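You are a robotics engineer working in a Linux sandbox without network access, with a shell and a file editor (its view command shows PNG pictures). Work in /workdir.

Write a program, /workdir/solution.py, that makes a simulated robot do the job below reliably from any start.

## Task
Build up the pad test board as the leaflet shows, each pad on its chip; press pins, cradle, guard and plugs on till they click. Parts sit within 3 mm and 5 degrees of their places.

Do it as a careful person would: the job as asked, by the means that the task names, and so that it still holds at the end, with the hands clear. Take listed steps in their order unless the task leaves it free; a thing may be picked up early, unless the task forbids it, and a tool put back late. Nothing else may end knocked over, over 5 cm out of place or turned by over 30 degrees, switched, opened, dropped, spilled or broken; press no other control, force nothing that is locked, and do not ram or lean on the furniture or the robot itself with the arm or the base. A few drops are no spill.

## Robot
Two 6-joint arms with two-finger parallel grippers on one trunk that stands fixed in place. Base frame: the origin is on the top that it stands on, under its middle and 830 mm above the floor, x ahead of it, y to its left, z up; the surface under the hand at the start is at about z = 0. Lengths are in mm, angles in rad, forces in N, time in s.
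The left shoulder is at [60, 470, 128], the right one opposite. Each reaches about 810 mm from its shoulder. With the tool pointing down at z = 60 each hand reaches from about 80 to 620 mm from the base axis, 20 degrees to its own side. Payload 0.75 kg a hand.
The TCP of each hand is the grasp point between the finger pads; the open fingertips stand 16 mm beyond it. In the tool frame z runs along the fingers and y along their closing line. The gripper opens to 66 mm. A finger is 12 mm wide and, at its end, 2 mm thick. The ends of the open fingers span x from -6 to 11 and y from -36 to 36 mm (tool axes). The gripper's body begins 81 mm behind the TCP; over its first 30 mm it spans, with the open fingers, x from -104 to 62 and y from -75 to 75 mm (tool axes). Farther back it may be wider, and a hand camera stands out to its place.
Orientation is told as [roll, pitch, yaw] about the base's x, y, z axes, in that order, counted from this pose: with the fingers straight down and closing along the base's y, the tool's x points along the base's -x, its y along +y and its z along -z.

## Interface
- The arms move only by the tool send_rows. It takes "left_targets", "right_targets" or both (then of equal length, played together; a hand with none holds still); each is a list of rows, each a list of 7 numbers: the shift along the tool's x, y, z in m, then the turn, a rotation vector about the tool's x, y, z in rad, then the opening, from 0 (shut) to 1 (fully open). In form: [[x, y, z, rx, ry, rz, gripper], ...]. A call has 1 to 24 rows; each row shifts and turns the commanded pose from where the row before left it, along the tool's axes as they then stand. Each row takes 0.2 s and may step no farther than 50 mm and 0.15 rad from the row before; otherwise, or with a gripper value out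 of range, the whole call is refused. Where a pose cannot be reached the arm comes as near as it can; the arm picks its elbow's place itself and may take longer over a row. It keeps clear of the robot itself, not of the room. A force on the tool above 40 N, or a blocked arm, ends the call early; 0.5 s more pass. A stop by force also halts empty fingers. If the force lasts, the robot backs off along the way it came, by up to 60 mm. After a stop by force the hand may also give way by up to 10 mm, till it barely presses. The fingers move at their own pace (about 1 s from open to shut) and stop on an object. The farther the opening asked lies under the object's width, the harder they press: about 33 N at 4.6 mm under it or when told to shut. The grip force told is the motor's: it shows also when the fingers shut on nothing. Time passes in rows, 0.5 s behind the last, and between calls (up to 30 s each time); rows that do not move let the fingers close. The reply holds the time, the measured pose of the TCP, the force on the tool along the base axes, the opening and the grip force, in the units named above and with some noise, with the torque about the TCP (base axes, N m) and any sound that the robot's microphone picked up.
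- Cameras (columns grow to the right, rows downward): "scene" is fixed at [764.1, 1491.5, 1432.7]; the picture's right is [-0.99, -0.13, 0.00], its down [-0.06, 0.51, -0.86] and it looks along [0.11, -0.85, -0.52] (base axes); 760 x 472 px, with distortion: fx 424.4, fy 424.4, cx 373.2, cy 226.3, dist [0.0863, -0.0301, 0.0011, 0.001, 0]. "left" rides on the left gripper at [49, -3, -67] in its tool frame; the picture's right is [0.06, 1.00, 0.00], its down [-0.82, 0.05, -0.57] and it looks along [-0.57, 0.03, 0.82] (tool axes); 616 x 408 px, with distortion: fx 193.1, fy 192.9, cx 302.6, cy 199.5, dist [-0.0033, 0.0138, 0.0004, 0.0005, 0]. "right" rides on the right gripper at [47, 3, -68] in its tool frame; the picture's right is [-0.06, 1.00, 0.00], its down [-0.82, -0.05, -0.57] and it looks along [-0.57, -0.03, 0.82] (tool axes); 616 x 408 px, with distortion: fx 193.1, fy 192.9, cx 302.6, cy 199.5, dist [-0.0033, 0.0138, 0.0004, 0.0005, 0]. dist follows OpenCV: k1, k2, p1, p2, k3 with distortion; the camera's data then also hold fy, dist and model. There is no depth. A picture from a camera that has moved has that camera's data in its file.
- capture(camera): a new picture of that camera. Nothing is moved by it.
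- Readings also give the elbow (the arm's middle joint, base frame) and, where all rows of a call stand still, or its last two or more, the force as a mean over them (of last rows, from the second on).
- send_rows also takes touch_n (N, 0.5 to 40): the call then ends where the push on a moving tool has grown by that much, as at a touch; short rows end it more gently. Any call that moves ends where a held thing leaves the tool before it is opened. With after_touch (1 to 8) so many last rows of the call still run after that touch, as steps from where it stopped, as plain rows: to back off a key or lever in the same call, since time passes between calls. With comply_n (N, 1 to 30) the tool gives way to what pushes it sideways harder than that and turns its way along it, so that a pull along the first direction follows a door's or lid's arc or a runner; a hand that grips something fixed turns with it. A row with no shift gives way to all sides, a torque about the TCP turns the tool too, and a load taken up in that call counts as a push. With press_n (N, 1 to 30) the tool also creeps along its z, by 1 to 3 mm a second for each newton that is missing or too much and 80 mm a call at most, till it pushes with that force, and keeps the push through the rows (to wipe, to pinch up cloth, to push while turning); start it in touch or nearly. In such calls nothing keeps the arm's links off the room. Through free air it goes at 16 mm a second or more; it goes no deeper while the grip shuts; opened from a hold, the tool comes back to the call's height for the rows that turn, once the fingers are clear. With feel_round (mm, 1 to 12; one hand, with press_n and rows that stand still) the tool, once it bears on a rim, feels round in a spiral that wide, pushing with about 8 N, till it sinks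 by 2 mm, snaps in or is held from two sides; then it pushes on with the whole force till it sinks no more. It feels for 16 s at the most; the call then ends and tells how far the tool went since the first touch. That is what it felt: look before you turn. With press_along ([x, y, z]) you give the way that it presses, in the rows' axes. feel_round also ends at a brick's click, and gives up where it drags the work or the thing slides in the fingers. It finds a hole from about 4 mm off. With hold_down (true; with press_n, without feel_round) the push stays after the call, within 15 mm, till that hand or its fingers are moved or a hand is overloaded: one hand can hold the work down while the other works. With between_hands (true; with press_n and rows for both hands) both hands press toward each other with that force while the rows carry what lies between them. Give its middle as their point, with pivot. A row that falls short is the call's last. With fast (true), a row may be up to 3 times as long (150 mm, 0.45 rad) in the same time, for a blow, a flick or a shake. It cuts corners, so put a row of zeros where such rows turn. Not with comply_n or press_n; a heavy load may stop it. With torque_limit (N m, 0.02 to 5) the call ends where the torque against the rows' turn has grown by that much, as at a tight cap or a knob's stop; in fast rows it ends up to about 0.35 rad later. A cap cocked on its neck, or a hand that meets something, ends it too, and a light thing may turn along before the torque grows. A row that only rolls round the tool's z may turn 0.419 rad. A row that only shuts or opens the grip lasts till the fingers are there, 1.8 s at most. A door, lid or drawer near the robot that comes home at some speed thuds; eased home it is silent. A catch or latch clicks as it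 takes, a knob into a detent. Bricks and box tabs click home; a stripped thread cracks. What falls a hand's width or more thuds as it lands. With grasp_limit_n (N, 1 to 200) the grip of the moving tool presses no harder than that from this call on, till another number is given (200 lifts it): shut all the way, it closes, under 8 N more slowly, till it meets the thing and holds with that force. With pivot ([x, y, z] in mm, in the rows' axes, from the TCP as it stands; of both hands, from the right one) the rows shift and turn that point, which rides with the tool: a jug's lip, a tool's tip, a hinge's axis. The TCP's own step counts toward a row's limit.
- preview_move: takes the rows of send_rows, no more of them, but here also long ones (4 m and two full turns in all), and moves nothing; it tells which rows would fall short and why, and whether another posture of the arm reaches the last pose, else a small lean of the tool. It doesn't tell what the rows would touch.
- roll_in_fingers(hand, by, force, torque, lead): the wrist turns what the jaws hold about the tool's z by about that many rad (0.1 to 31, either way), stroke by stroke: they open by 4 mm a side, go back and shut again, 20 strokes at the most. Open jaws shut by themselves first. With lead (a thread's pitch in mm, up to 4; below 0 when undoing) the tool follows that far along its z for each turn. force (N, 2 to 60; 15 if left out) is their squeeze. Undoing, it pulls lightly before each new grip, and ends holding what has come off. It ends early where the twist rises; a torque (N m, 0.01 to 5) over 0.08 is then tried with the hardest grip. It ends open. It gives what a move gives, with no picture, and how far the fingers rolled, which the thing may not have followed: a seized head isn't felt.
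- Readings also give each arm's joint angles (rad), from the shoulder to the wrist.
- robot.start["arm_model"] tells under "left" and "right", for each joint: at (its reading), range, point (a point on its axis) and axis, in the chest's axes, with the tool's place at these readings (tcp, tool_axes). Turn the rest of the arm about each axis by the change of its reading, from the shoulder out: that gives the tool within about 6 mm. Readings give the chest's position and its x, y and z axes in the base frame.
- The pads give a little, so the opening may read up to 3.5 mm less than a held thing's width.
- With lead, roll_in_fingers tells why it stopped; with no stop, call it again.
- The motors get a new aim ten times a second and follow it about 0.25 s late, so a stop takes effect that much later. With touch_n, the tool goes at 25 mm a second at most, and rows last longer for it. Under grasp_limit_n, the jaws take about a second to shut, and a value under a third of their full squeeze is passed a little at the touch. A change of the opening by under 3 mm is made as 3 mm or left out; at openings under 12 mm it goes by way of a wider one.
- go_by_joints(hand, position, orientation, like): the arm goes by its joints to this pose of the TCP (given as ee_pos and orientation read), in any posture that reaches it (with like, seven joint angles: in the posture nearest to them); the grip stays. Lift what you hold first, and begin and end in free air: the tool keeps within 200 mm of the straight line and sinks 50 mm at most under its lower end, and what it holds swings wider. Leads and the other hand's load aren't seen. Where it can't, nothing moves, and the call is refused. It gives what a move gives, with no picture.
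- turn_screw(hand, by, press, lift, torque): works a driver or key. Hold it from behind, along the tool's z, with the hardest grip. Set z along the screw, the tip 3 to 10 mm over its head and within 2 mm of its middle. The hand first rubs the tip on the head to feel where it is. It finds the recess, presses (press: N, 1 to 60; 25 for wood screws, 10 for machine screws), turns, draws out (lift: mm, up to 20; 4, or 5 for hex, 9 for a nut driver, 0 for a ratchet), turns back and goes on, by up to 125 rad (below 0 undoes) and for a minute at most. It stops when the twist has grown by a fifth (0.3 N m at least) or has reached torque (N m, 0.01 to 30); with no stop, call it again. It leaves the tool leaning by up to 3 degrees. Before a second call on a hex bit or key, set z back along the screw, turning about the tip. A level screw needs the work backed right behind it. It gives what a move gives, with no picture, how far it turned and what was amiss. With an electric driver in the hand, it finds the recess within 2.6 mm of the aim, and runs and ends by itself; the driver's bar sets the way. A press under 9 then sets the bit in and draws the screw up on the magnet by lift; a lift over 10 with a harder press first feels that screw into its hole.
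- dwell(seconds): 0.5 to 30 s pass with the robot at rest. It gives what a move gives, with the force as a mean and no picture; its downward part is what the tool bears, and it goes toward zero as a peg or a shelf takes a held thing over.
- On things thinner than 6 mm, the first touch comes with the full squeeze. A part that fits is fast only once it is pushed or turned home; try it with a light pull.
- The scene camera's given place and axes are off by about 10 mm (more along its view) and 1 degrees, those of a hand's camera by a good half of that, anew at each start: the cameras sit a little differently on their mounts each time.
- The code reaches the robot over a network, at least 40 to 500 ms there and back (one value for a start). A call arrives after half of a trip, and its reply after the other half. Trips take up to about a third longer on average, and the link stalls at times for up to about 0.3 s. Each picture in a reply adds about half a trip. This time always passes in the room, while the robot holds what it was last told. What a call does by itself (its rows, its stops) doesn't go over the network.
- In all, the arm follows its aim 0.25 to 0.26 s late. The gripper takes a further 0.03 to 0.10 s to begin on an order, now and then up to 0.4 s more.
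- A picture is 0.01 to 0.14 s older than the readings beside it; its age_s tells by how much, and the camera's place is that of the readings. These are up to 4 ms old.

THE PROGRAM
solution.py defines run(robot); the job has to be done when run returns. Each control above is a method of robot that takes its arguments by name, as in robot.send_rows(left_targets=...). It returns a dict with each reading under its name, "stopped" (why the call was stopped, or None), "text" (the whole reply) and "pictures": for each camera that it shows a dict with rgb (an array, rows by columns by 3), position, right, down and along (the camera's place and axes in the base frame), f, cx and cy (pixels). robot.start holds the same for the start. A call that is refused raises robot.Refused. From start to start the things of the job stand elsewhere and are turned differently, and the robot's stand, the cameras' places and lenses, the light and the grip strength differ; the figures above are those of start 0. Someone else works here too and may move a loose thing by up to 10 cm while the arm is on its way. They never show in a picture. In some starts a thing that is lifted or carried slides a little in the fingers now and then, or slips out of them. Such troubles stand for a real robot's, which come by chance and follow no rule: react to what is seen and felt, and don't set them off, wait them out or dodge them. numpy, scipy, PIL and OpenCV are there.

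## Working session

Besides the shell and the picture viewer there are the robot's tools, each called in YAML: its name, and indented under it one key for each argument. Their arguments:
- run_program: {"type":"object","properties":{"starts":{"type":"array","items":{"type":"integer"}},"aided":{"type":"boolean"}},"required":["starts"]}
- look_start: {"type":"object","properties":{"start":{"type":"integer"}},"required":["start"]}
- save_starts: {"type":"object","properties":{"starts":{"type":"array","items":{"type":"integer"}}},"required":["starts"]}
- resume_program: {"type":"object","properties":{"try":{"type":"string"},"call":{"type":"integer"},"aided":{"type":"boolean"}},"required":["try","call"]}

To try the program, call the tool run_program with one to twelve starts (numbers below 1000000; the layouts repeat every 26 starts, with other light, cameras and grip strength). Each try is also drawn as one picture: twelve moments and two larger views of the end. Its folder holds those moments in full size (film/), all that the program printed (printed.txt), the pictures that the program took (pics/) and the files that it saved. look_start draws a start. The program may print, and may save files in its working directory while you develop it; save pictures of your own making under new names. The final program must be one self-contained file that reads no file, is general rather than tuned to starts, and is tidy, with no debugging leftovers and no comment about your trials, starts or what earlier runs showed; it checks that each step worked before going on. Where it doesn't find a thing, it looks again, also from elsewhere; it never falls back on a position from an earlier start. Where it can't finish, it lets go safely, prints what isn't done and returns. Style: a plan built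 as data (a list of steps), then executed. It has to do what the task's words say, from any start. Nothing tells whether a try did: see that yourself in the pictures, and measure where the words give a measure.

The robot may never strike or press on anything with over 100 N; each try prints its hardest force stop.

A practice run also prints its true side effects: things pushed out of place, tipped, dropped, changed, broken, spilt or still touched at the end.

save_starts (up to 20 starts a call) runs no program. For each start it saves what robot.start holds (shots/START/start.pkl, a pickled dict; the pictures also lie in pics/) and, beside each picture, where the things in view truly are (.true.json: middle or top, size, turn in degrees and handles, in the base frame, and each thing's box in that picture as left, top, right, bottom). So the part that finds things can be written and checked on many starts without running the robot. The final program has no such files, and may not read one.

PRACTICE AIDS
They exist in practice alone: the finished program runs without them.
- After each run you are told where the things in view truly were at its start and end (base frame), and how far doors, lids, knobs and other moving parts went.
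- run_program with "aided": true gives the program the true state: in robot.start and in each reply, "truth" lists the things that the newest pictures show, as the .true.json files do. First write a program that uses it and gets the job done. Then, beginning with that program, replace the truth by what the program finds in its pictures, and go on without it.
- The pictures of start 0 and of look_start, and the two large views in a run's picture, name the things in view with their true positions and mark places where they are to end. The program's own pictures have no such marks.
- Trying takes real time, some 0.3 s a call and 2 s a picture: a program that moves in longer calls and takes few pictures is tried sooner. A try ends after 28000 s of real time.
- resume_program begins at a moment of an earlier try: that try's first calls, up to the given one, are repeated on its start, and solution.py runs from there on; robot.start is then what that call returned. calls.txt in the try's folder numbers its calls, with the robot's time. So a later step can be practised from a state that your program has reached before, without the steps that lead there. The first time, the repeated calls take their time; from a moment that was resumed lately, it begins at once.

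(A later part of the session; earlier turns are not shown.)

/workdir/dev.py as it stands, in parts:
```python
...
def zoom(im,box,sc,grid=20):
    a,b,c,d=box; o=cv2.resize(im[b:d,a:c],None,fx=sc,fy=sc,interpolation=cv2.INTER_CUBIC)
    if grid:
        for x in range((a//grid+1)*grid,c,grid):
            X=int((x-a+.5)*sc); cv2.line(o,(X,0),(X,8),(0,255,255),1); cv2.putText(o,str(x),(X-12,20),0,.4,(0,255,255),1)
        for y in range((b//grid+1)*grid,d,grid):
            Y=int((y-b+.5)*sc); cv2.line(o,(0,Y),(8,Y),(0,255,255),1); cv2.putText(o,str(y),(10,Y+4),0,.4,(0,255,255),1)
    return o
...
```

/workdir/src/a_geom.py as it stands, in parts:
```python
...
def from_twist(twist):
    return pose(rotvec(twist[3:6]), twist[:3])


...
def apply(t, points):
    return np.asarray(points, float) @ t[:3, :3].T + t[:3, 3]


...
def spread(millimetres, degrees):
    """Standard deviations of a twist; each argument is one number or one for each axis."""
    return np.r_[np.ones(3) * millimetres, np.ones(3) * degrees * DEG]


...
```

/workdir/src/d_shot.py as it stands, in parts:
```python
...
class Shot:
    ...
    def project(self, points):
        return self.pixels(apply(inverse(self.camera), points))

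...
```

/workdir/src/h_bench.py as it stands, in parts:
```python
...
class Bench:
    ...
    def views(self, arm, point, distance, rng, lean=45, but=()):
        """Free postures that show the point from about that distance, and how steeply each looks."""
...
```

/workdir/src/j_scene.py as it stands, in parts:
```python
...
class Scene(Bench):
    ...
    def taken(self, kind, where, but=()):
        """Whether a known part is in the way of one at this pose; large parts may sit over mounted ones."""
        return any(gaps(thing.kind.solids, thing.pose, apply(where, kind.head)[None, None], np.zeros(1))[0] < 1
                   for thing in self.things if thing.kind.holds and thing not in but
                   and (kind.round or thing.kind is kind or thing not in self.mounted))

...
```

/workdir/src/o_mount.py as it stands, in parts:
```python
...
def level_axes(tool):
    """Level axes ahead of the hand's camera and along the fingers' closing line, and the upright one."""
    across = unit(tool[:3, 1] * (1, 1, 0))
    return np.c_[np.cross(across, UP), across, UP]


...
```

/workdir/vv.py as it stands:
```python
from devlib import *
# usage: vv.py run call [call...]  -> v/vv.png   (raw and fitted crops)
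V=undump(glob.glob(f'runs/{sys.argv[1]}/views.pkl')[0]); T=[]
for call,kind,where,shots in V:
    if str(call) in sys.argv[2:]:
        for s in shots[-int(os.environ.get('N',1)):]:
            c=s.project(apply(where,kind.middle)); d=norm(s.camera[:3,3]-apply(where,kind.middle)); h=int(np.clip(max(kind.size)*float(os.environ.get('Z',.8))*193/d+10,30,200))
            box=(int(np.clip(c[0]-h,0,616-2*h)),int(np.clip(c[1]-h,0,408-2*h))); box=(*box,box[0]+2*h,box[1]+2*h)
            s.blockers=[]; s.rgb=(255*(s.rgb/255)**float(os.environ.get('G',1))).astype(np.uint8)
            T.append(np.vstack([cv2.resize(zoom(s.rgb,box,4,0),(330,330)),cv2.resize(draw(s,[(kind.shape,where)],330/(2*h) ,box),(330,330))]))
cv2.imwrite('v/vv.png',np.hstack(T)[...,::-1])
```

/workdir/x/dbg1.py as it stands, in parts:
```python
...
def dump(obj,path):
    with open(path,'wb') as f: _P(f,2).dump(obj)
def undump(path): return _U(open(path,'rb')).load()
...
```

View /workdir/v/vv.png

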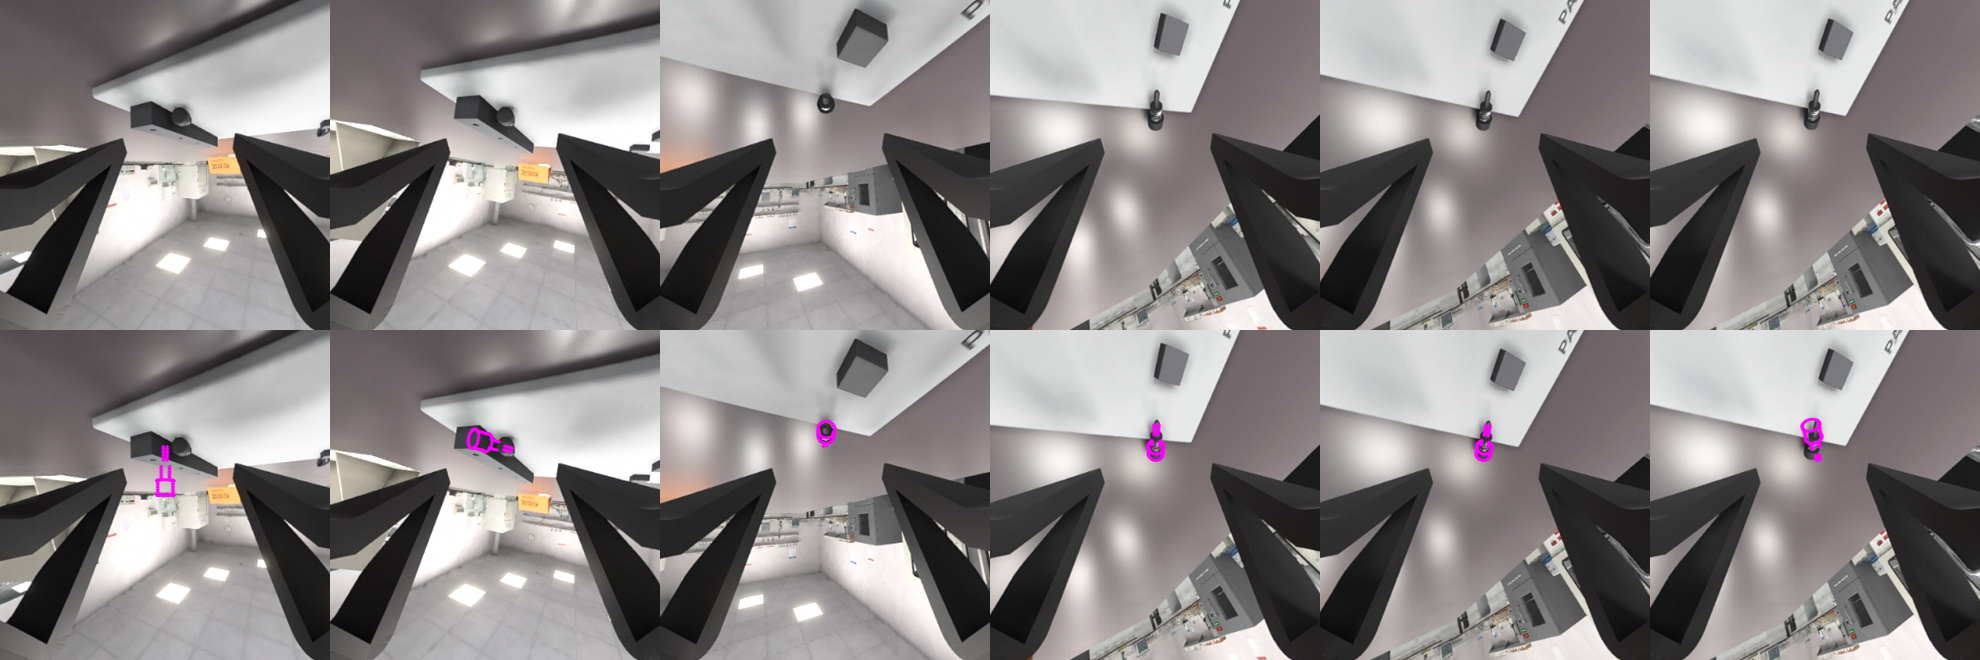

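```bash
cd /workdir; sed -n 60,140p devlib.py; cat src/i_plan.py | sed -n 1,112p
```

```text
        a=arms[l['hand']]; a.opening=l['opening']; p=dict(l['picture']); p['rgb']=cv2.imdecode(p['rgb'],1)
        a.q=l['q']; s=Shot(p,a); s.tag=l['tag']; s.at=l.get('at'); s.truth=l['truth']; shots.append(s)
    d['truth']=[t for t in d['truth'] if 'size' in t]; d['arms']=list(arms.values()); d['shots']=shots; d['robot']=r
    return d
def true(d,name): return [t for t in d['truth'] if t['name']==name]
def ortho(s,W,z,half,res=1,grid=20):
    g=np.arange(-half,half,res); X=np.stack([*np.meshgrid(g,-g),np.full((len(g),)*2,z)],-1); px=s.project(apply(W,X))
    o=cv2.remap(s.rgb,px.astype(np.float32),None,cv2.INTER_CUBIC); o[~s.shows(px,0)]//=3
    if grid:
        for v in np.arange(-(half//grid)*grid,half,grid):
            p=int((v+half)/res); cv2.line(o,(p,0),(p,6),(255,255,0)); cv2.line(o,(0,p),(6,p),(255,255,0))
            if v%(2*grid)==0: cv2.putText(o,str(int(v)),(p-10,18),0,.35,(255,255,0)); cv2.putText(o,str(int(-v)),(8,p+4),0,.35,(255,255,0))
    return o
ALL=[os.path.basename(os.path.dirname(f)) for f in sorted(glob.glob('/workdir/runs/01[89]_*/data.pkl'),key=lambda f:int(f.split('start')[1].split('/')[0]))]
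KINDS={k.name:k for k in list(globals().values()) if isinstance(k,Kind)}
def scene(r):
    d=load(r); things,cal=pickle.load(open('/workdir/v/big.pkl','rb'))[r]; sc=Scene(d['arms'])
    for a,(l,lens,lf) in zip(sc.arms,cal): a.link.__dict__.update(l); a.lens=lens; a.q=np.array([-0.09,-0.22,1.48,0,1.78,-0.35])
    for s in d['shots']: s.refresh()
    sc.things+=[Thing(KINDS[n],w) for n,w in things if n!='camera post']; sc.board=sc.of(BOARD)[0]; return d,sc
import json
def state(run,tag='end'): return undump(f'/workdir/runs/{run}/state_{tag}.pkl')[0]
def run_pics(run): return sorted(glob.glob(f'/workdir/runs/{run}/pics/*_[lr]*.png'),key=lambda f:int(os.path.basename(f).split('_')[0]))
def pic_shot(sc,f,opening=66):
    p=json.load(open(f[:-3]+'json')); p['rgb']=cv2.imread(f)[...,::-1]; a=sc.arms['right' in os.path.basename(f)]; a.opening=opening
    a.q=a.told.solve(camera_pose(p)@inverse(a.mount))[0]; return Shot(p,a)
def why(sc,th,where=None,opening=None,n=3):
    k=th.kind; where=th.pose if where is None else where; lying=k.round and abs(where[2,2])<.95
    tools=upright(k,where)@(k.turns[::12] if lying else k.turns)@np.array([h.pose for h in k.holds])[:,None]
    names=['ground','robot']+[t.kind.name for t in sc.things if t is not th]
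    for arm in sc.arms:
        q,r=arm.link.solve(tools); ok=within_reach(q,r)&(tools[...,2,2]<-.45); idx=np.argwhere(ok)
        if not len(idx): print('  ',arm.name,'out of reach',r.min().round()); continue
        room=sc.room(arm,q[ok],opening or k.width+6,[th]); room[:,0]+=2.5
        for i in np.argsort(-room.min(1))[:n]:
            print('  ',arm.name,'hold',idx[i],'lean',int(np.degrees(np.arccos(-tools[tuple(idx[i])][2,2]))),[(names[j],round(float(room[i,j]),1)) for j in np.argsort(room[i])[:3]])
def planmap(sc,extra=(),pts=(),s=0.55):
    img=np.full((int(1300*s),int(1100*s),3),255,np.uint8); P=lambda p:np.rint(np.c_[(p[:,0]+150)*s,(650-p[:,1])*s]).astype(np.int32)
    for t in list(sc.things)+list(extra):
        B=list(t.kind.solids)+([np.array([-t.kind.size/2,t.kind.size/2])] if 'tray' in t.kind.name else [])
        for b in B: cv2.polylines(img,[cv2.convexHull(P(apply(t.pose,lattice(*((a,c,2) for a,c in b.T)))))],True,(255,0,0) if t in extra else (0,0,0))
    for p in pts: cv2.circle(img,tuple(P(np.array([p]))[0].tolist()),1,(0,160,0),-1)
    return img


# ---------------------------------------------------------------- plan views

class PlanView:
    """Many pictures laid over each other, as if seen from straight above."""

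    def __init__(self, shots, low, high, step, bench):
        self.shots, self.low, self.step, self.layers = shots, np.array(low, float), step, {}
        self.screens = [thing for thing in bench.things if thing.kind in (LEAFLET, SIGN)]
        x, y = (np.arange(self.low[k] + 3.5 * step, high[k] + 4 * step, 8 * step) for k in (0, 1))
        self.ground = np.stack([*np.meshgrid(x, y), np.zeros((len(y), len(x)))], -1)
        self.ground[..., 2] = ndimage.uniform_filter(bench.level(self.ground), 2)

    def layer(self, height):
        """The colours and the edges (doubled direction times clearness) of what lies that high over the ground."""
        if height not in self.layers:
            total = np.zeros((*np.multiply(self.ground.shape[:2], 8), 6), np.float32)
            for shot in self.shots:
                self._add(total, shot, self.ground + height * UP)
            total[..., :5] /= total[..., 5:] + 1e-4
            self.layers[height] = total[..., :3], total[..., 3:5]
        return self.layers[height]

    def _add(self, total, shot, knots):
        pixels, sight = shot.project(knots), shot.camera[:3, 3] - knots
        distance = norm(sight, axis=-1)
        seen = shot.shows(pixels) & (sight[..., 2] > 0.45 * distance)
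        for thing in self.screens:
            back = inverse(thing.pose)
            seen[seen] &= ~thing.kind.shape.hides(apply(back, shot.camera[:3, 3]), apply(back, knots[seen]), -12)
        if not seen.any():
            return
        rows, columns = (slice(k.min(), k.max() + 1) for k in np.nonzero(seen))
        weight = (seen * (sight[..., 2] / distance) ** 4 * (300 / distance) ** 2)[rows, columns]
        grid = cv2.resize(pixels[rows, columns].astype(np.float32), None, fx=8, fy=8)
        weight = np.maximum(2 * cv2.resize(np.float32(weight > 0), None, fx=8, fy=8) - 1, 0) * cv2.resize(
            np.float32(weight), None, fx=8, fy=8)
        weight *= cv2.remap(np.uint8(shot.free), grid, None, cv2.INTER_NEAREST)
        colour = cv2.remap(shot.smooth, grid, None, cv2.INTER_LINEAR, borderMode=cv2.BORDER_REPLICATE)
        dx, dy = (cv2.Sobel(colour, -1, k, 1 - k, scale=1 / 8) for k in (1, 0))
        mean = np.full((1, 3), 1 / 3)
        xx, yy, xy = (cv2.transform(product, mean) for product in (dx * dx, dy * dy, dx * dy))
        clear = weight / (xx + yy + np.square(0.04 * (cv2.transform(colour, mean) + 25)))
        total[8 * rows.start:8 * rows.stop, 8 * columns.start:8 * columns.stop] += np.dstack(
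            [colour * weight[..., None], (xx - yy) * clear, 2 * xy * clear, weight])

    def footprint(self, solids, where, image, low):
        """Paint the boxes of a thing at this pose into a plan image whose corner lies at low."""
        for box in solids:
            corners = apply(where, lattice(*((a, b, 2) for a, b in box.T)))[:, :2]
            cells = cv2.convexHull(np.rint((corners - low) / self.step * 16).astype(np.int32))
            cv2.fillConvexPoly(image, cells, 1, shift=4)
        return image

    def search(self, kind, rest, taken):
        """Scores and poses at which a thing that lies as rest tells would explain the edges and colours."""
        points, tangents = kind.shape.outline(apply(inverse(rest), 5000 * UP))
        points, tangents = apply(rest, points), tangents @ rest[:3, :3].T
        points, tangents = (each[np.abs(tangents[:, 2]) < 0.6] for each in (points, tangents))
        upright_rod = kind.round and abs(rest[2, 2]) > 0.9
        heights = np.array([28] if upright_rod else kind.levels)
        levels = heights[np.abs(points[:, 2:] - heights).argmin(1)]
        radius = int((norm(points[:, :2], axis=1).max() + 14) / self.step)
        sweep = 0 if upright_rod else 2 * np.pi / (1 if kind.round else len(kind.turns))
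        colour = self.layer(heights[0])[0]
        covered, blank = np.zeros(colour.shape[:2], np.float32), np.zeros((2 * radius + 1,) * 2, np.float32)
        for thing in taken:
            tall = thing.kind.solids[:, 1, 2] > thing.kind.ground + 6.5 + kind.rise
            self.footprint(thing.kind.solids[tall], thing.pose, covered, self.low)
        if kind.paint:
            black = kind.paint == "black"
            match = cv2.dilate(colour_match(kind.paint, colour), self.disc(3.5 * black))
            near, far = self.disc(8 if black else 3), self.disc(12 if black else 8)
        down, across = np.indices(blank.shape) - radius
        found = []
        for yaw in np.linspace(0, sweep, int(sweep * radius / 3) + 1, endpoint=False):
            cells = np.rint(apply(turn("z", yaw), points)[:, 1::-1] / self.step).astype(int) + radius
            doubled = 2 * (np.arctan2(tangents[:, 1], tangents[:, 0]) + yaw) + np.pi
            score = 0
            for level in heights:
                for channel, wave in enumerate((np.cos, np.sin)):
                    kernel = blank.copy()
                    np.add.at(kernel, tuple(cells[levels == level].T), wave(doubled[levels == level]) / len(points))
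                    score = score + correlate(self.layer(level)[1][..., channel], kernel)
            if kind.paint:
                inside = self.footprint(kind.solids, turn("z", yaw) @ rest, blank.copy(), -radius * self.step)
                around = cv2.dilate(inside, far) - cv2.dilate(inside, near)
                left = down * np.cos(yaw) > across * np.sin(yaw)
                own, *sides = (correlate(match, area / area.sum()) for area in (inside, around * left, around * ~left))
                score *= np.sqrt(np.clip(own - np.maximum(*sides) + 0.15, 0, 1))
            peaks = np.argwhere((score == cv2.dilate(score, np.ones((5, 5)))) & (score > 0.05) & (covered == 0))
            for row, column in peaks[np.argsort(-score[tuple(peaks.T)])[:12]]:
                x, y = self.low + self.step * np.array([column, row])
                found.append((score[row, column], flat(x, y, self.ground[row // 8, column // 8, 2], yaw) @ rest))
        return found

    def clutter(self, kind, where):
        """The share of sharp edges on the ground that a thing at this pose would cover; glare has none."""
        edges = norm(self.layer(0)[1], axis=2)
        sharp = cv2.morphologyEx(edges, cv2.MORPH_TOPHAT, np.ones((5, 5))) > 0.35
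        under = self.footprint(kind.solids, where, 0 * edges, self.low) > 0
        return np.mean(sharp[under]) if under.any() else 1.0

    def disc(self, radius):
        return cv2.getStructuringElement(cv2.MORPH_ELLIPSE, (int(2 * radius / self.step) | 1,) * 2)

    def suggest(self, kind, taken, count, apart, lever=0):
        """The best scores and poses for a kind that differ by more than apart mm, at lever mm from the middle."""
        found = [each for rest in kind.rests for each in self.search(kind, rest, taken)]
        return distinct(found, kind.middle + lever * np.vstack([np.eye(3), -np.eye(3)]), apart, count)
```

```bash
cd /workdir; awk '/== \[10\]/,/== \[11\]/' runs/050_start20/printed.txt | grep -v "over \[" | cut -c1-150; awk '/== \[15\]/,/== \[17\]/' runs/050_start20/printed.txt | grep -v "over \[" | cut -c1-150 | head -120
```

```text
== [10] press the fourth pin in call 793 t=1264
  #795 move pin Move right 0.60 True
  #803 approach pin [0.53 0.24 0.07 0]
  #803   truth pin [317 -186 14] err [4.47 2.95 1.87] tilt 80 
  #803 then Move 0.62 True
  #811 at 0.59 [0.34 -0.5 -0.49] 40.10 25 [-1.2 2.7 6.5]
  #812 shut 12.60
  #818 held 0.39 0.64 52 [-1.23 0.56 0.54 0.44 -0.12 0] [4.2 2.29 -0.15 2.7 -6.16 -0]
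  #818   taken SLID [4.03 2.18 -0.09 2.7 -6.16 -0]
  #821 held 0.43 0.64 106 [-2.01 0.71 0.83 0.46 -0.19 0] [3.55 2.43 0.52 2.85 -7 -0.02]
  #821   taken SLID [4.48 2.24 0.06 2.85 -7 -0.02]
  #821 board 0.67 1160 [-0.31 1.3 1.43 0.38 -0.32 0.46]
  #844 in [0 0] 13.53 [0.46 0.31 14]
  #850 held 0.47 0.61 53 [-0.69 0.85 0.09 0.38 -0.14 0] [3.98 2.57 0.33 3.34 -7.04 0.01]
  #850   taken  [0.26 0.67 -0.37 0.38 -0.14 0]
  #853 held 0.45 0.63 106 [-5.04 -1.93 2.08 -1.93 -0 -0] [3.2 2.63 0.53 3 -6.59 -0.02]
  #853   taken SLID [4.29 2.4 -0 3 -6.59 -0.02]
  #853 board 0.63 1233 [-0.13 0.48 0.47 0.32 -0.04 0.17]
  #864 in [0 0] 13.08 [0.55 0.01 13]
  #876 in [-1.4 0] 13.17 [0.01 -0.25 13]
  #898 in [1.4 0] 12.73 [0.62 0.9 13]
  #904 held 0.47 0.59 54 [-0.55 0.92 -0.2 0.36 -0.15 0] [3.3 2.98 0.4 3.77 -6.26 0.04]
  #904   taken  [0.3 0.73 -0.61 0.36 -0.15 0]
  #907 held 0.46 0.62 108 [-1.13 0.93 0.17 0.17 -0.29 0] [-1.24 -2.47 1.48 -2.96 -3.99 0]
  #907   taken SLID [1.92 -2.61 -0.04 -2.96 -3.99 0]
  #907 board 0.60 1249 [0.15 0.53 0.46 0.17 0.3 -0.13]
  #929 in [0 0] 12.57 [0.8 0.63 13]
  #949 in [-1.4 0] 12.49 [-0.39 0.78 12]
  #973 in [1.4 0] 12.44 [0.2 0.35 12]
  #995 in [-0.7 -1.2] 12.31 [0.34 0.37 12]
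  #1017 in [-0.7 1.2] 12.48 [0.43 -0.57 12]
  #1034 in [0.7 -1.2] 2.36 [1.61 -0.87 2.36]
  #1040 TEXT right heard: snap
  #1040 pushed -2.39 1 [3 3.6 16] [1.3 -1.48 -2.39]
  #1050 board 0.62 1288 [-0.36 -1.21 -0.61 -0.58 -0.36 0.04]
  #1050 mounted 0.69 164 [1.77 -0.16 -1.96 0.7 -0.44 0]
  #1050 ok 246s
== [11] press the cradle on call 1050 t=1543
== [15] press the red plug in call 1322 t=1897
  #1323 move red plug Move left 5.59 False
  #1331 approach red plug [0.83 0.29]
  #1331   truth red plug [435 226 7.71] err [-1.73 4.12 0.71] tilt 90 
  #1331 then Move 6.72 False
  #1342 at 0.46 [0.58 -0.2 -0.11] 39.80 19.60 [-0.5 -1.1 0.7]
  #1343 shut 11.60
  #1357 move red plug Move left 0.78 True
  #1365 approach red plug [0.55 0.25]
  #1365   truth red plug [380 326 9.09] err [-2.52 3.36 3.09] tilt 106 
  #1365 then Move 4.92 True
  #1382 at 1.31 [0.88 -0.48 -0.97] 46.35 24.60 [4.4 0.1 3.3]
  #1383 shut 11.60
  #1389 held 0.76 0.88 50 [4.78 -0.09 0.44 -0.26 -0.05 -0] [5.7 -0.07 0.97 -0.1 -5.59 0]
  #1389   taken  [0.12 -0.17 0.38 -0.26 -0.05 -0]
  #1392 held 0.71 0.84 100 [3.96 -0.04 0.34 -0.33 -0.06 -0] [5.47 0 0.94 0.08 -5.83 -0]
  #1392   taken  [0.1 -0.13 0.29 -0.33 -0.06 -0]
  #1392 board 0.70 1187 [-0.41 -0.06 1.02 -0.1 0.22 0.75]
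  #1403 in [0 0] 8.44 [-0.13 -0.18 8.44]
  #1409 held 0.75 0.85 50 [4.61 0.01 0.39 -0.05 -0.05 -0] [5.62 0.05 0.96 0.25 -5.68 -0]
  #1409   taken  [0.11 -0.07 0.34 -0.05 -0.05 -0]
  #1412 held 0.72 0.81 100 [4.36 0.11 0.37 0.11 -0.1 0] [5.19 0.24 0.9 0.57 -5.73 0]
  #1412   taken  [0.12 0.03 0.31 0.11 -0.1 0]
  #1412 board 0.68 1325 [0.19 0.24 -0.04 0.15 -0.12 -0.19]
  #1426 in [0 0] 8.73 [0.16 -0.55 8.73]
  #1449 in [-1.4 0] 8.90 [-0.73 -0.14 8.9]
  #1471 in [1.4 0] 8.52 [0.24 -0.6 8.52]
  #1477 held 0.74 0.85 50 [4.97 0.05 0.42 -0.02 -0.06 -0] [5.7 0.1 0.94 0.37 -5.68 -0.01]
  #1477   taken  [0.12 -0.04 0.36 -0.02 -0.06 -0]
  #1480 held 0.65 0.77 100 [3.52 0.13 0.27 -0.03 -0.03 0] [5.36 0.21 0.89 0.47 -5.84 0]
  #1480   taken  [0.07 0.04 0.23 -0.03 -0.03 0]
  #1480 board 0.68 1338 [0.07 -0.52 0.36 0.13 0.07 -0.04]
  #1492 in [0 0] 7.80 [0.74 -0.6 7.8]
  #1508 in [-1.4 0] 8.05 [-0.14 -0.19 8.05]
  #1521 in [1.4 0] 8.29 [0.59 -0.19 8.29]
  #1537 in [-0.7 -1.2] 7.71 [1.24 0.64 7.71]
  #1548 in [-0.7 1.2] 8.20 [0.45 -0.03 8.2]
  #1563 in [0.7 -1.2] 8.12 [0.94 -0.88 8.12]
  #1575 in [0.7 1.2] 8.20 [0.52 -0.46 8.2]
  #1581 held 0.71 0.83 50 [4.8 0.07 0.39 0.03 -0.05 -0] [5.71 0.11 0.94 0.39 -5.66 -0]
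  #1581   taken  [0.11 -0.02 0.34 0.03 -0.05 -0]
  #1584 held 0.67 0.76 100 [4.24 0.13 0.33 0.1 -0.08 0] [4.96 0.31 0.86 0.61 -5.73 0]
  #1584   taken  [0.11 0.05 0.28 0.1 -0.08 0]
  #1584 board 0.74 1398 [-0.2 0.75 -0.45 -0.13 0.02 -0.4]
  #1596 in [0 0] 8.50 [0.42 -0.41 8.5]
  #1611 in [-1.4 0] 8.74 [0.99 -0.43 8.74]
  #1625 in [1.4 0] 8.54 [-0.19 -0.43 8.54]
  #1639 in [-0.7 -1.2] 8.61 [0.21 -0.12 8.61]
  #1653 in [-0.7 1.2] 8.47 [-0.2 -0.38 8.47]
  #1671 in [0.7 -1.2] 8.78 [0.12 -0.36 8.78]
  #1685 in [0.7 1.2] 8.48 [0.13 -0.09 8.48]
  #1696 in [-2.8 0] 8.12 [0.39 -0.17 8.12]
  #1717 in [2.8 0] -0.02 [-3.33 -1.81 -0.02]
  #1730 pushed -6.25 0 [18 -12 29] [-3.89 -3.13 -6.25]
  #1734 pushed -5.77 0 [14 -6 5.1] [-3.51 -3.57 -5.77]
  #1734 pushed -5.77 0 [14 -6 5.1] [-3.51 -3.57 -5.77]
  #1743 board 0.67 1322 [0.05 0.97 0.24 1.24 0.01 0.4]
  #1743 mounted 0.48 184 [5.97 -0 0.94 -0.59 -0.26 0.01]
press the red plug in: the red plug doesn't sit right
  #1746 move red plug Move left 0.45 True
  #1754 approach red plug [0.53 0.37 0.34 0.34]
  #1754   truth red plug [477 96 45] err [-1.29 2.31 8.92] tilt 90 !!!
  #1754 move red plug Move left 3.43 True
  #1762 approach red plug [0.36 0.31 0.28]
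  #1762   truth red plug [479 99 36] err [0.8 4.76 -0.46] tilt 90 
  #1762 then Move 1.32 True
  #1769 at 0.74 [0.91 0.15 -0.21] 40.01 24.60 [-10 5.2 2]
  #1770 shut 14.60
press the red plug in: the red plug isn't between the fingers
  #1788 red plug [0.58 0.44 0.37 0.34 0.27]
  #1794  closer 0.52
  #1800  closer 0.54
  #1806  closer 0.58
  #1812  closer 0.50
  #1818  closer 0.56
  #1818   truth red plug [493 88 27] err [0.78 4.28 0.72] tilt 89 
  #1820 move red plug Move left 21.10 False
  #1829 approach red plug [0.35 0.32 0.31 0.24]
  #1829   truth red plug [492 88 26] err [-0.18 3.8 0.49] tilt 90 
  #1829 then Move 20.20 False
  #1845 at 3.08 [-2.58 0.08 -1.96] 40.58 22.39 [13 -4.6 7.7]
  #1846 shut 11.60
press the red plug in: the left arm has no free way
  #1855 move red plug Move left 4.11 False
  #1864 approach red plug [0.81 0.17 0.11]
  #1864   truth red plug [426 -87 7.5] err [1.27 5.08 1.5] tilt 90 
  #1864 then Move 4.09 False
  #1869 at 0.20 [0.27 0.41 -0.47] 39.33 24.60 [-5.6 9.1 5.5]
  #1870 shut 11.60
  #1881 move red plug Move left 0.88 True
  #1889 approach red plug [0.54 0.36 0.26]
  #1889   truth red plug [482 409 6.94] err [-3.61 4.17 0.94] tilt 91 
  #1889 then Move 0.89 True
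  #1906 at 1.55 [1.09 0.49 -1.1] 41.32 24.60 [0.2 1.2 -1.6]
  #1907 shut 11.60
  #1913 held 0.88 0.93 57 [2.72 0.2 -1.12 0.01 0.03 -0] [0.15 0.16 -0.66 0.12 3.51 -0]
  #1913   taken  [0.02 0.11 -0.67 0.01 0.03 -0]
  #1916 held 0.87 0.91 116 [2.68 0.15 -1.12 -0.15 0.12 0] [-0.18 0.13 -0.65 -0.01 3.86 -0]
  #1916   taken  [-0.02 0.06 -0.68 -0.15 0.12 0]
  #1916 board 0.61 1318 [0.62 -0.75 -0.15 -0.87 0.06 0.13]
  #1945 in [0 0] 0.48 [0.53 -0.77 0.48]
  #1949 TEXT left heard: snap
  #1949 pushed -0.57 1 [-11 2.9 18] [-0.02 -0.8 -0.57]
  #1959 board 0.66 1640 [0.09 -1.28 -0.01 -1.1 -0.13 -0.14]
  #1959 mounted 0.61 143 [-1 -0.77 -0.2 -0.72 0.76 -0]
  #1959 ok 637s
== [16] press the white plug in call 1959 t=2746
  #1961 move white plug Move left inf True
press the white plug in: the white plug can't be grasped
  #1976 white plug [0.47 0.44 0.43 0.4 0.4]
  #1982  closer 0.34
  #1988  closer 0.40
  #1994  closer 0.23
  #2000  closer 0.24
  #2006  closer 0.25
  #2112 white plug [0.77 0.43 0.42 0.42 0.42]
  #2112   truth white plug [646 108 8.13] err [0.17 5.99 2.13] tilt 89 
  #2114 move white plug Move left 4.26 False
  #2122 approach white plug [0.58 0.47]
  #2122   truth white plug [646 108 7.88] err [0.4 6.36 1.88] tilt 88 
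```

```bash
cd /workdir; N=1 Z=0.7 python vv.py 050_start20 818 821 907 1365 1392 1916; ls old | head -30; grep -ln "def side_view" -r old runs/*/solution.py 2>/dev/null | tail -3
```

```text
cal2.py
e1.py
e2.py
e3.py
e4.py
e5.py
mont.py
src0
src_0330
t1.py
t10.py
t11.py
t12.py
t13.py
t14.py
t15.py
t16.py
t17.py
t18.py
t19.py
t2.py
t20.py
t21.py
t22.py
t23.py
t2b.py
t3.py
t4.py
t5.py
t6.py
runs/046_start11/solution.py
runs/047_start14/solution.py
runs/048_start14/solution.py
```

View /workdir/v/vv.png

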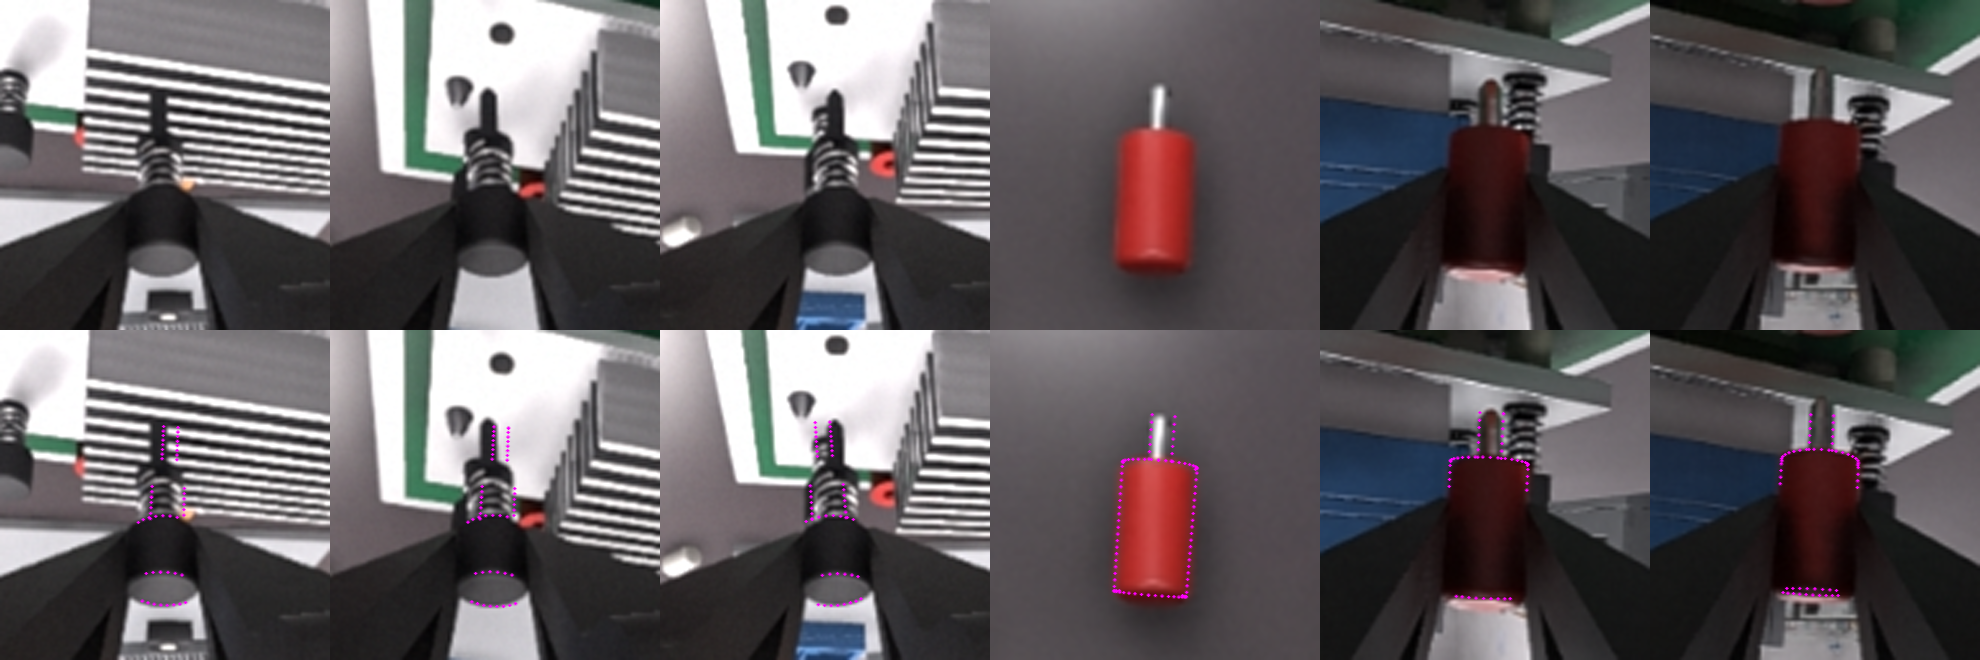

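```bash
cd /workdir; grep -n "def side_view" -A48 runs/048_start14/solution.py | cut -d- -f2- | cut -c1-170; grep -h "side\| in \[" runs/04[678]_start*/printed.txt | cut -c1-150 | head -60; cat p9.py | head -40
```

```text
2212:def side_view(scene, arm):
    """A picture of a held rod over the board, taken from beside by the other hand and told in the tool's frame."""
    other, tip = scene.other(arm), apply(arm.tool @ arm.load.pose, 8 * UP)
    q = np.vstack([scene.views(other, tip, distance, scene.rng, 70)[0] for distance in range(150, 271, 20)])
    lines = (other.link.forward(q) @ other.lens)[:, :3, 3] - tip
    distance, (forward, aside, up) = norm(lines, axis=1), (unit(lines) @ level_axes(arm.tool)).T
    worth = (1 - forward ** 2) * ramp(up, 0.95, 0.7) * ramp(up, 0.2, 0.4) * ramp(forward, -0.5, -0.1) / distance
    for k in np.argsort(-worth)[:4]:
        if worth[k] > 0.001 and scene.route(other, q[k]) is not None:
            go(scene, other, q[k])
            shot = other.look()
            park(scene, other)
            fit = best_fit(scene.screen([shot], scene.board, *scene.mounted), scene.assembly, [scene.board.pose],
                           spread(3, 0.8), scene.rng, 3, 8, 0.55)
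            note("side", distance[k], forward[k], up[k], fit.score, fit.count, to_twist(inverse(scene.board.pose) @ fit.pose) / spread(1, 1))  #D
            if fit.score > 0.4:
                return [shot.seen_in(fit.pose @ inverse(scene.board.pose) @ arm.tool, [(FINGERS, np.eye(4))])]
            break
    return []


def level_axes(tool):
    """Level axes ahead of the hand's camera and along the fingers' closing line, and the upright one."""
    across = unit(tool[:3, 1] * (1, 1, 0))
    return np.c_[np.cross(across, UP), across, UP]


def hover_over(scene, arm, part):
    """Bring the held part over its seat and see how both lie; gives the pose that the part is to take."""
    place = placing(scene, arm, scene.board.pose @ shift(*part.seat))
    for _ in range(3):
        seat = inverse(scene.board.pose) @ place
        seat = flat(*part.seat, heading(seat) if part.kind.round else np.round(heading(seat) / (np.pi / 2)) * np.pi / 2)
        hover = shift(z=part.entry + 18) @ place @ inverse(arm.load.pose)
        go(scene, arm, arm.link.solve(hover)[0])
        check_load(scene, arm)
        shots = look_aside(scene, arm, 30 + part.kind.width / 2)
        arm.line(hover, 15)
        shots.append(arm.look())
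        views = [shot.seen_in(shot.tool) for shot in shots]
        see_load(scene, arm, views)
        place = see_seat(scene, arm, part, seat, shots)
        if part.kind.round:
            see_load(scene, arm, views + side_view(scene, arm))
        place = placing(scene, arm, place, arm.q)
        if np.abs(arm.link.solve(place @ inverse(arm.load.pose))[0] - arm.q).max() < 0.3:
            return place
    raise Setback(f"the {part.kind.name} is held awkwardly")

  #451 side 230.00 0.27 0.57 0.75 719 [-3.92 -0.51 -1.87 -0.48 0.18 -0.32]
  #470 in [0 0] 1.69 [0.58 0.44 1.69]
  #533 in [0 0] 0.50 [0.92 0.63 0.5]
  #591 side 230.00 0.16 0.46 0.79 343 [-2.81 0.71 -2.01 -0.35 -0.3 0.4]
  #608 in [0 0] 2.07 [0.44 0.11 2.07]
  #562 side 230.00 0.17 0.50 0.77 621 [2.66 -1.15 1.19 -0.02 0.33 -0.05]
  #581 in [0 0] 14.26 [-0.16 -1.04 14]
  #595 side 250.00 -0.04 0.41 0.77 720 [3.13 -1.08 2.3 -1.07 -0.02 0.34]
  #610 in [0 0] 4.59 [-0.33 0.06 4.59]
  #659 side 210.00 0.29 0.46 0.77 725 [2.01 0.13 1.53 -0.11 -0.32 -0.35]
  #668 in [0 0] 15.63 [-0.24 -0.51 16]
from devlib import *
from multiprocessing import Pool
cv2.setNumThreads(1)
class Steady:
    def __init__(s,views,mode):
        s.views=views; s.mode=mode
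        for v in views: v.free=views[0].free; v.camera=views[0].camera
    def profiles(s,shape,where,steps):
        h,sl,c=zip(*(v.profiles(shape,where,steps) for v in s.views)); c=np.array(c)
        return h[0],sl[0],(np.sqrt(c).mean(0)**2 if s.mode=='sqrt' else np.exp(np.log(c+.01).mean(0))-.01 if s.mode=='geo' else c.min(0))
def variants(kind,views,prior):
    out={}
    for mode in('old','geo','min'):
        rng=np.random.default_rng(0); V=views if mode=='old' else [Steady(views,mode)]
        fit=best_fit(V,kind,[prior],spread((3 if kind.round else .8,.3,.8),(.6,.4,.7)),rng,2,6)
        W=[best_fit(V,kind,[prior],spread((2.5,.3,5),(1,3,1)),rng,1,24) for _ in range(5)]
        tight=fit_shape(V,kind.shape,prior,spread((.3,.1,.3),(.3,.2,.3)),(3,2,1.5))
        out[mode]=(tight,fit,W)
    return out
def one(run):
    R=[]
    for c,kind,where,shots in undump(f'runs/{run}/views.pkl'):
        prior=shots[0].prior
        if prior is not None:
            for s in shots: s.blockers=[]
            R.append((run,c,kind.name,prior,{m:[(f.pose,f.score,f.count) for f in(t,n,*W)] for m,(t,n,W) in variants(kind,shots,prior).items()}))
    return R
if __name__=='__main__': pickle.dump(sum(Pool(2).map(one,[os.path.basename(r) for r in sorted(glob.glob('runs/049_*')) if os.path.exists(r+'/views.pkl')],1),[]),open('v/held.pkl','wb'))
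```

```bash
cd /workdir; cat > p10.py <<'EOF'
# held-rod dataset with truth from insertions -> v/rods_held.pkl
from devlib import *
import re
def nums(s): return np.array([float(x) for x in s.split()])
D=[]
for run in sorted(glob.glob('runs/049_*')+glob.glob('runs/05*')):
    if not os.path.exists(run+'/views.pkl'): continue
    V={}
    for c,k,w,s in undump(run+'/views.pkl'):
        if getattr(s[0],'prior',None) is not None: V[c]=(k,w,s)
    last=None; ins=None; hist=[]
    for l in open(run+'/printed.txt'):
        if ' shut ' in l: last=ins=None; hist=[]
        m=re.match(r'\s+#(\d+)\s+taken.*\[(.*)\]',l)
        if m and int(m[1]) in V: last=(int(m[1]),nums(m[2])); hist.append(int(m[1]))
        m=re.match(r'\s+#(\d+) in \[(.*?)\] (\S+) \[(.*)\]',l)
        if m: ins=(nums(m[2]),float(m[3]),nums(m[4]))
        if 'heard: snap' in l and last and V[last[0]][0].round:
            if ins is None: continue
            k,w,s=V[last[0]]; prior=s[0].prior; bel=prior@from_twist(last[1]*spread(1,1)); T=s[-1].tool
            d=-(level_axes(T)[:,:2]@ins[0]+ins[2]*(1,1,0)); tip=bel[:3,3]+T[:3,:3].T@d
            D.append(dict(run=run[5:],call=last[0],kind=k,prior=prior,bel=bel,tip=tip,shots=s,tool=T,ins=ins)); last=None
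dump(D,'v/rods_held.pkl')
for d in D:
    A=level_axes(d['tool']).T@d['tool'][:3,:3]
    print(d['run'],d['call'],d['kind'].name,'tilt',int(np.degrees(np.arccos(-d['tool'][2,2]))),'truth-prior',(A@(d['tip']-d['prior'][:3,3]))[:2],'ins',d['ins'][0],d['ins'][1])
T=[]
for d in D:
    s=d['shots'][-1]; c=s.project(apply(d['prior'],d['kind'].middle)).round().astype(int); box=(c[0]-26,c[1]-58,c[0]+26,c[1]+52)
    T.append(zoom((255*(s.rgb/255)**.7).astype(np.uint8),box,3,0))
n=12; T+= [0*T[0]]*(-len(T)%n); cv2.imwrite('v/a.png',np.vstack([np.hstack(T[i:i+n]) for i in range(0,len(T),n)])[...,::-1])
EOF
python p10.py
```

```text
049_start2 590 pin tilt 50 truth-prior [ 1.64 -0.17] ins [-1.4  0. ] 4.07
049_start2 699 pin tilt 60 truth-prior [-2.75  0.27] ins [1.4 0. ] 4.35
049_start2 891 pin tilt 59 truth-prior [ 0.21 -0.59] ins [0. 0.] 4.85
049_start2 1197 red plug tilt 45 truth-prior [-0.83  0.41] ins [0. 0.] -0.11
049_start2 1772 white plug tilt 0 truth-prior [-0.17 -0.29] ins [0. 0.] 1.31
049_start2 1892 orange plug tilt 55 truth-prior [ 0.81 -0.46] ins [0. 0.] 0.17
049_start20 625 pin tilt 50 truth-prior [-0.1  -0.01] ins [0. 0.] 3.71
049_start20 689 pin tilt 50 truth-prior [0.15 0.28] ins [0. 0.] 5.47
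049_start20 806 pin tilt 49 truth-prior [-0.13 -0.09] ins [0. 0.] 4.21
049_start20 950 pin tilt 33 truth-prior [-1.64  3.42] ins [ 0.7 -1.2] 4.74
049_start20 1394 red plug tilt 59 truth-prior [-0.17  0.13] ins [0. 0.] 0.42
049_start23 583 pin tilt 49 truth-prior [ 0.94 -0.06] ins [0. 0.] 6.37
049_start23 641 pin tilt 54 truth-prior [ 0.3  -0.07] ins [0. 0.] 4.94
049_start23 704 pin tilt 49 truth-prior [ 0.54 -0.4 ] ins [0. 0.] 4.65
049_start5 608 pin tilt 60 truth-prior [-0.24  0.01] ins [0. 0.] 4.94
049_start5 712 pin tilt 59 truth-prior [3.07 1.16] ins [-1.4  0. ] 3.97
049_start9 551 pin tilt 55 truth-prior [-0.89 -0.32] ins [0. 0.] 4.16
049_start9 615 pin tilt 59 truth-prior [0.14 0.03] ins [0. 0.] 4.55
049_start9 717 pin tilt 44 truth-prior [ 1.26 -0.41] ins [0. 0.] 4.99
049_start9 790 pin tilt 59 truth-prior [ 0.61 -0.04] ins [0. 0.] 4.54
050_start0 760 pin tilt 44 truth-prior [-0.28  0.45] ins [0. 0.] 2.6
050_start0 983 pin tilt 45 truth-prior [-0.15  0.25] ins [0. 0.] 2.92
050_start20 668 pin tilt 49 truth-prior [-0.72  0.3 ] ins [0. 0.] 4.3
050_start20 748 pin tilt 45 truth-prior [-0.1  -0.02] ins [0. 0.] 5.39
050_start20 907 pin tilt 39 truth-prior [0.87 0.39] ins [ 0.7 -1.2] 2.36
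050_start20 1916 red plug tilt 51 truth-prior [-0.42 -0.79] ins [0. 0.] 0.48
050_start20 2172 white plug tilt 49 truth-prior [-0.82 -0.11] ins [0. 0.] 1.18
050_start20 2273 orange plug tilt 49 truth-prior [1.22 0.1 ] ins [0. 0.] 1.12
```

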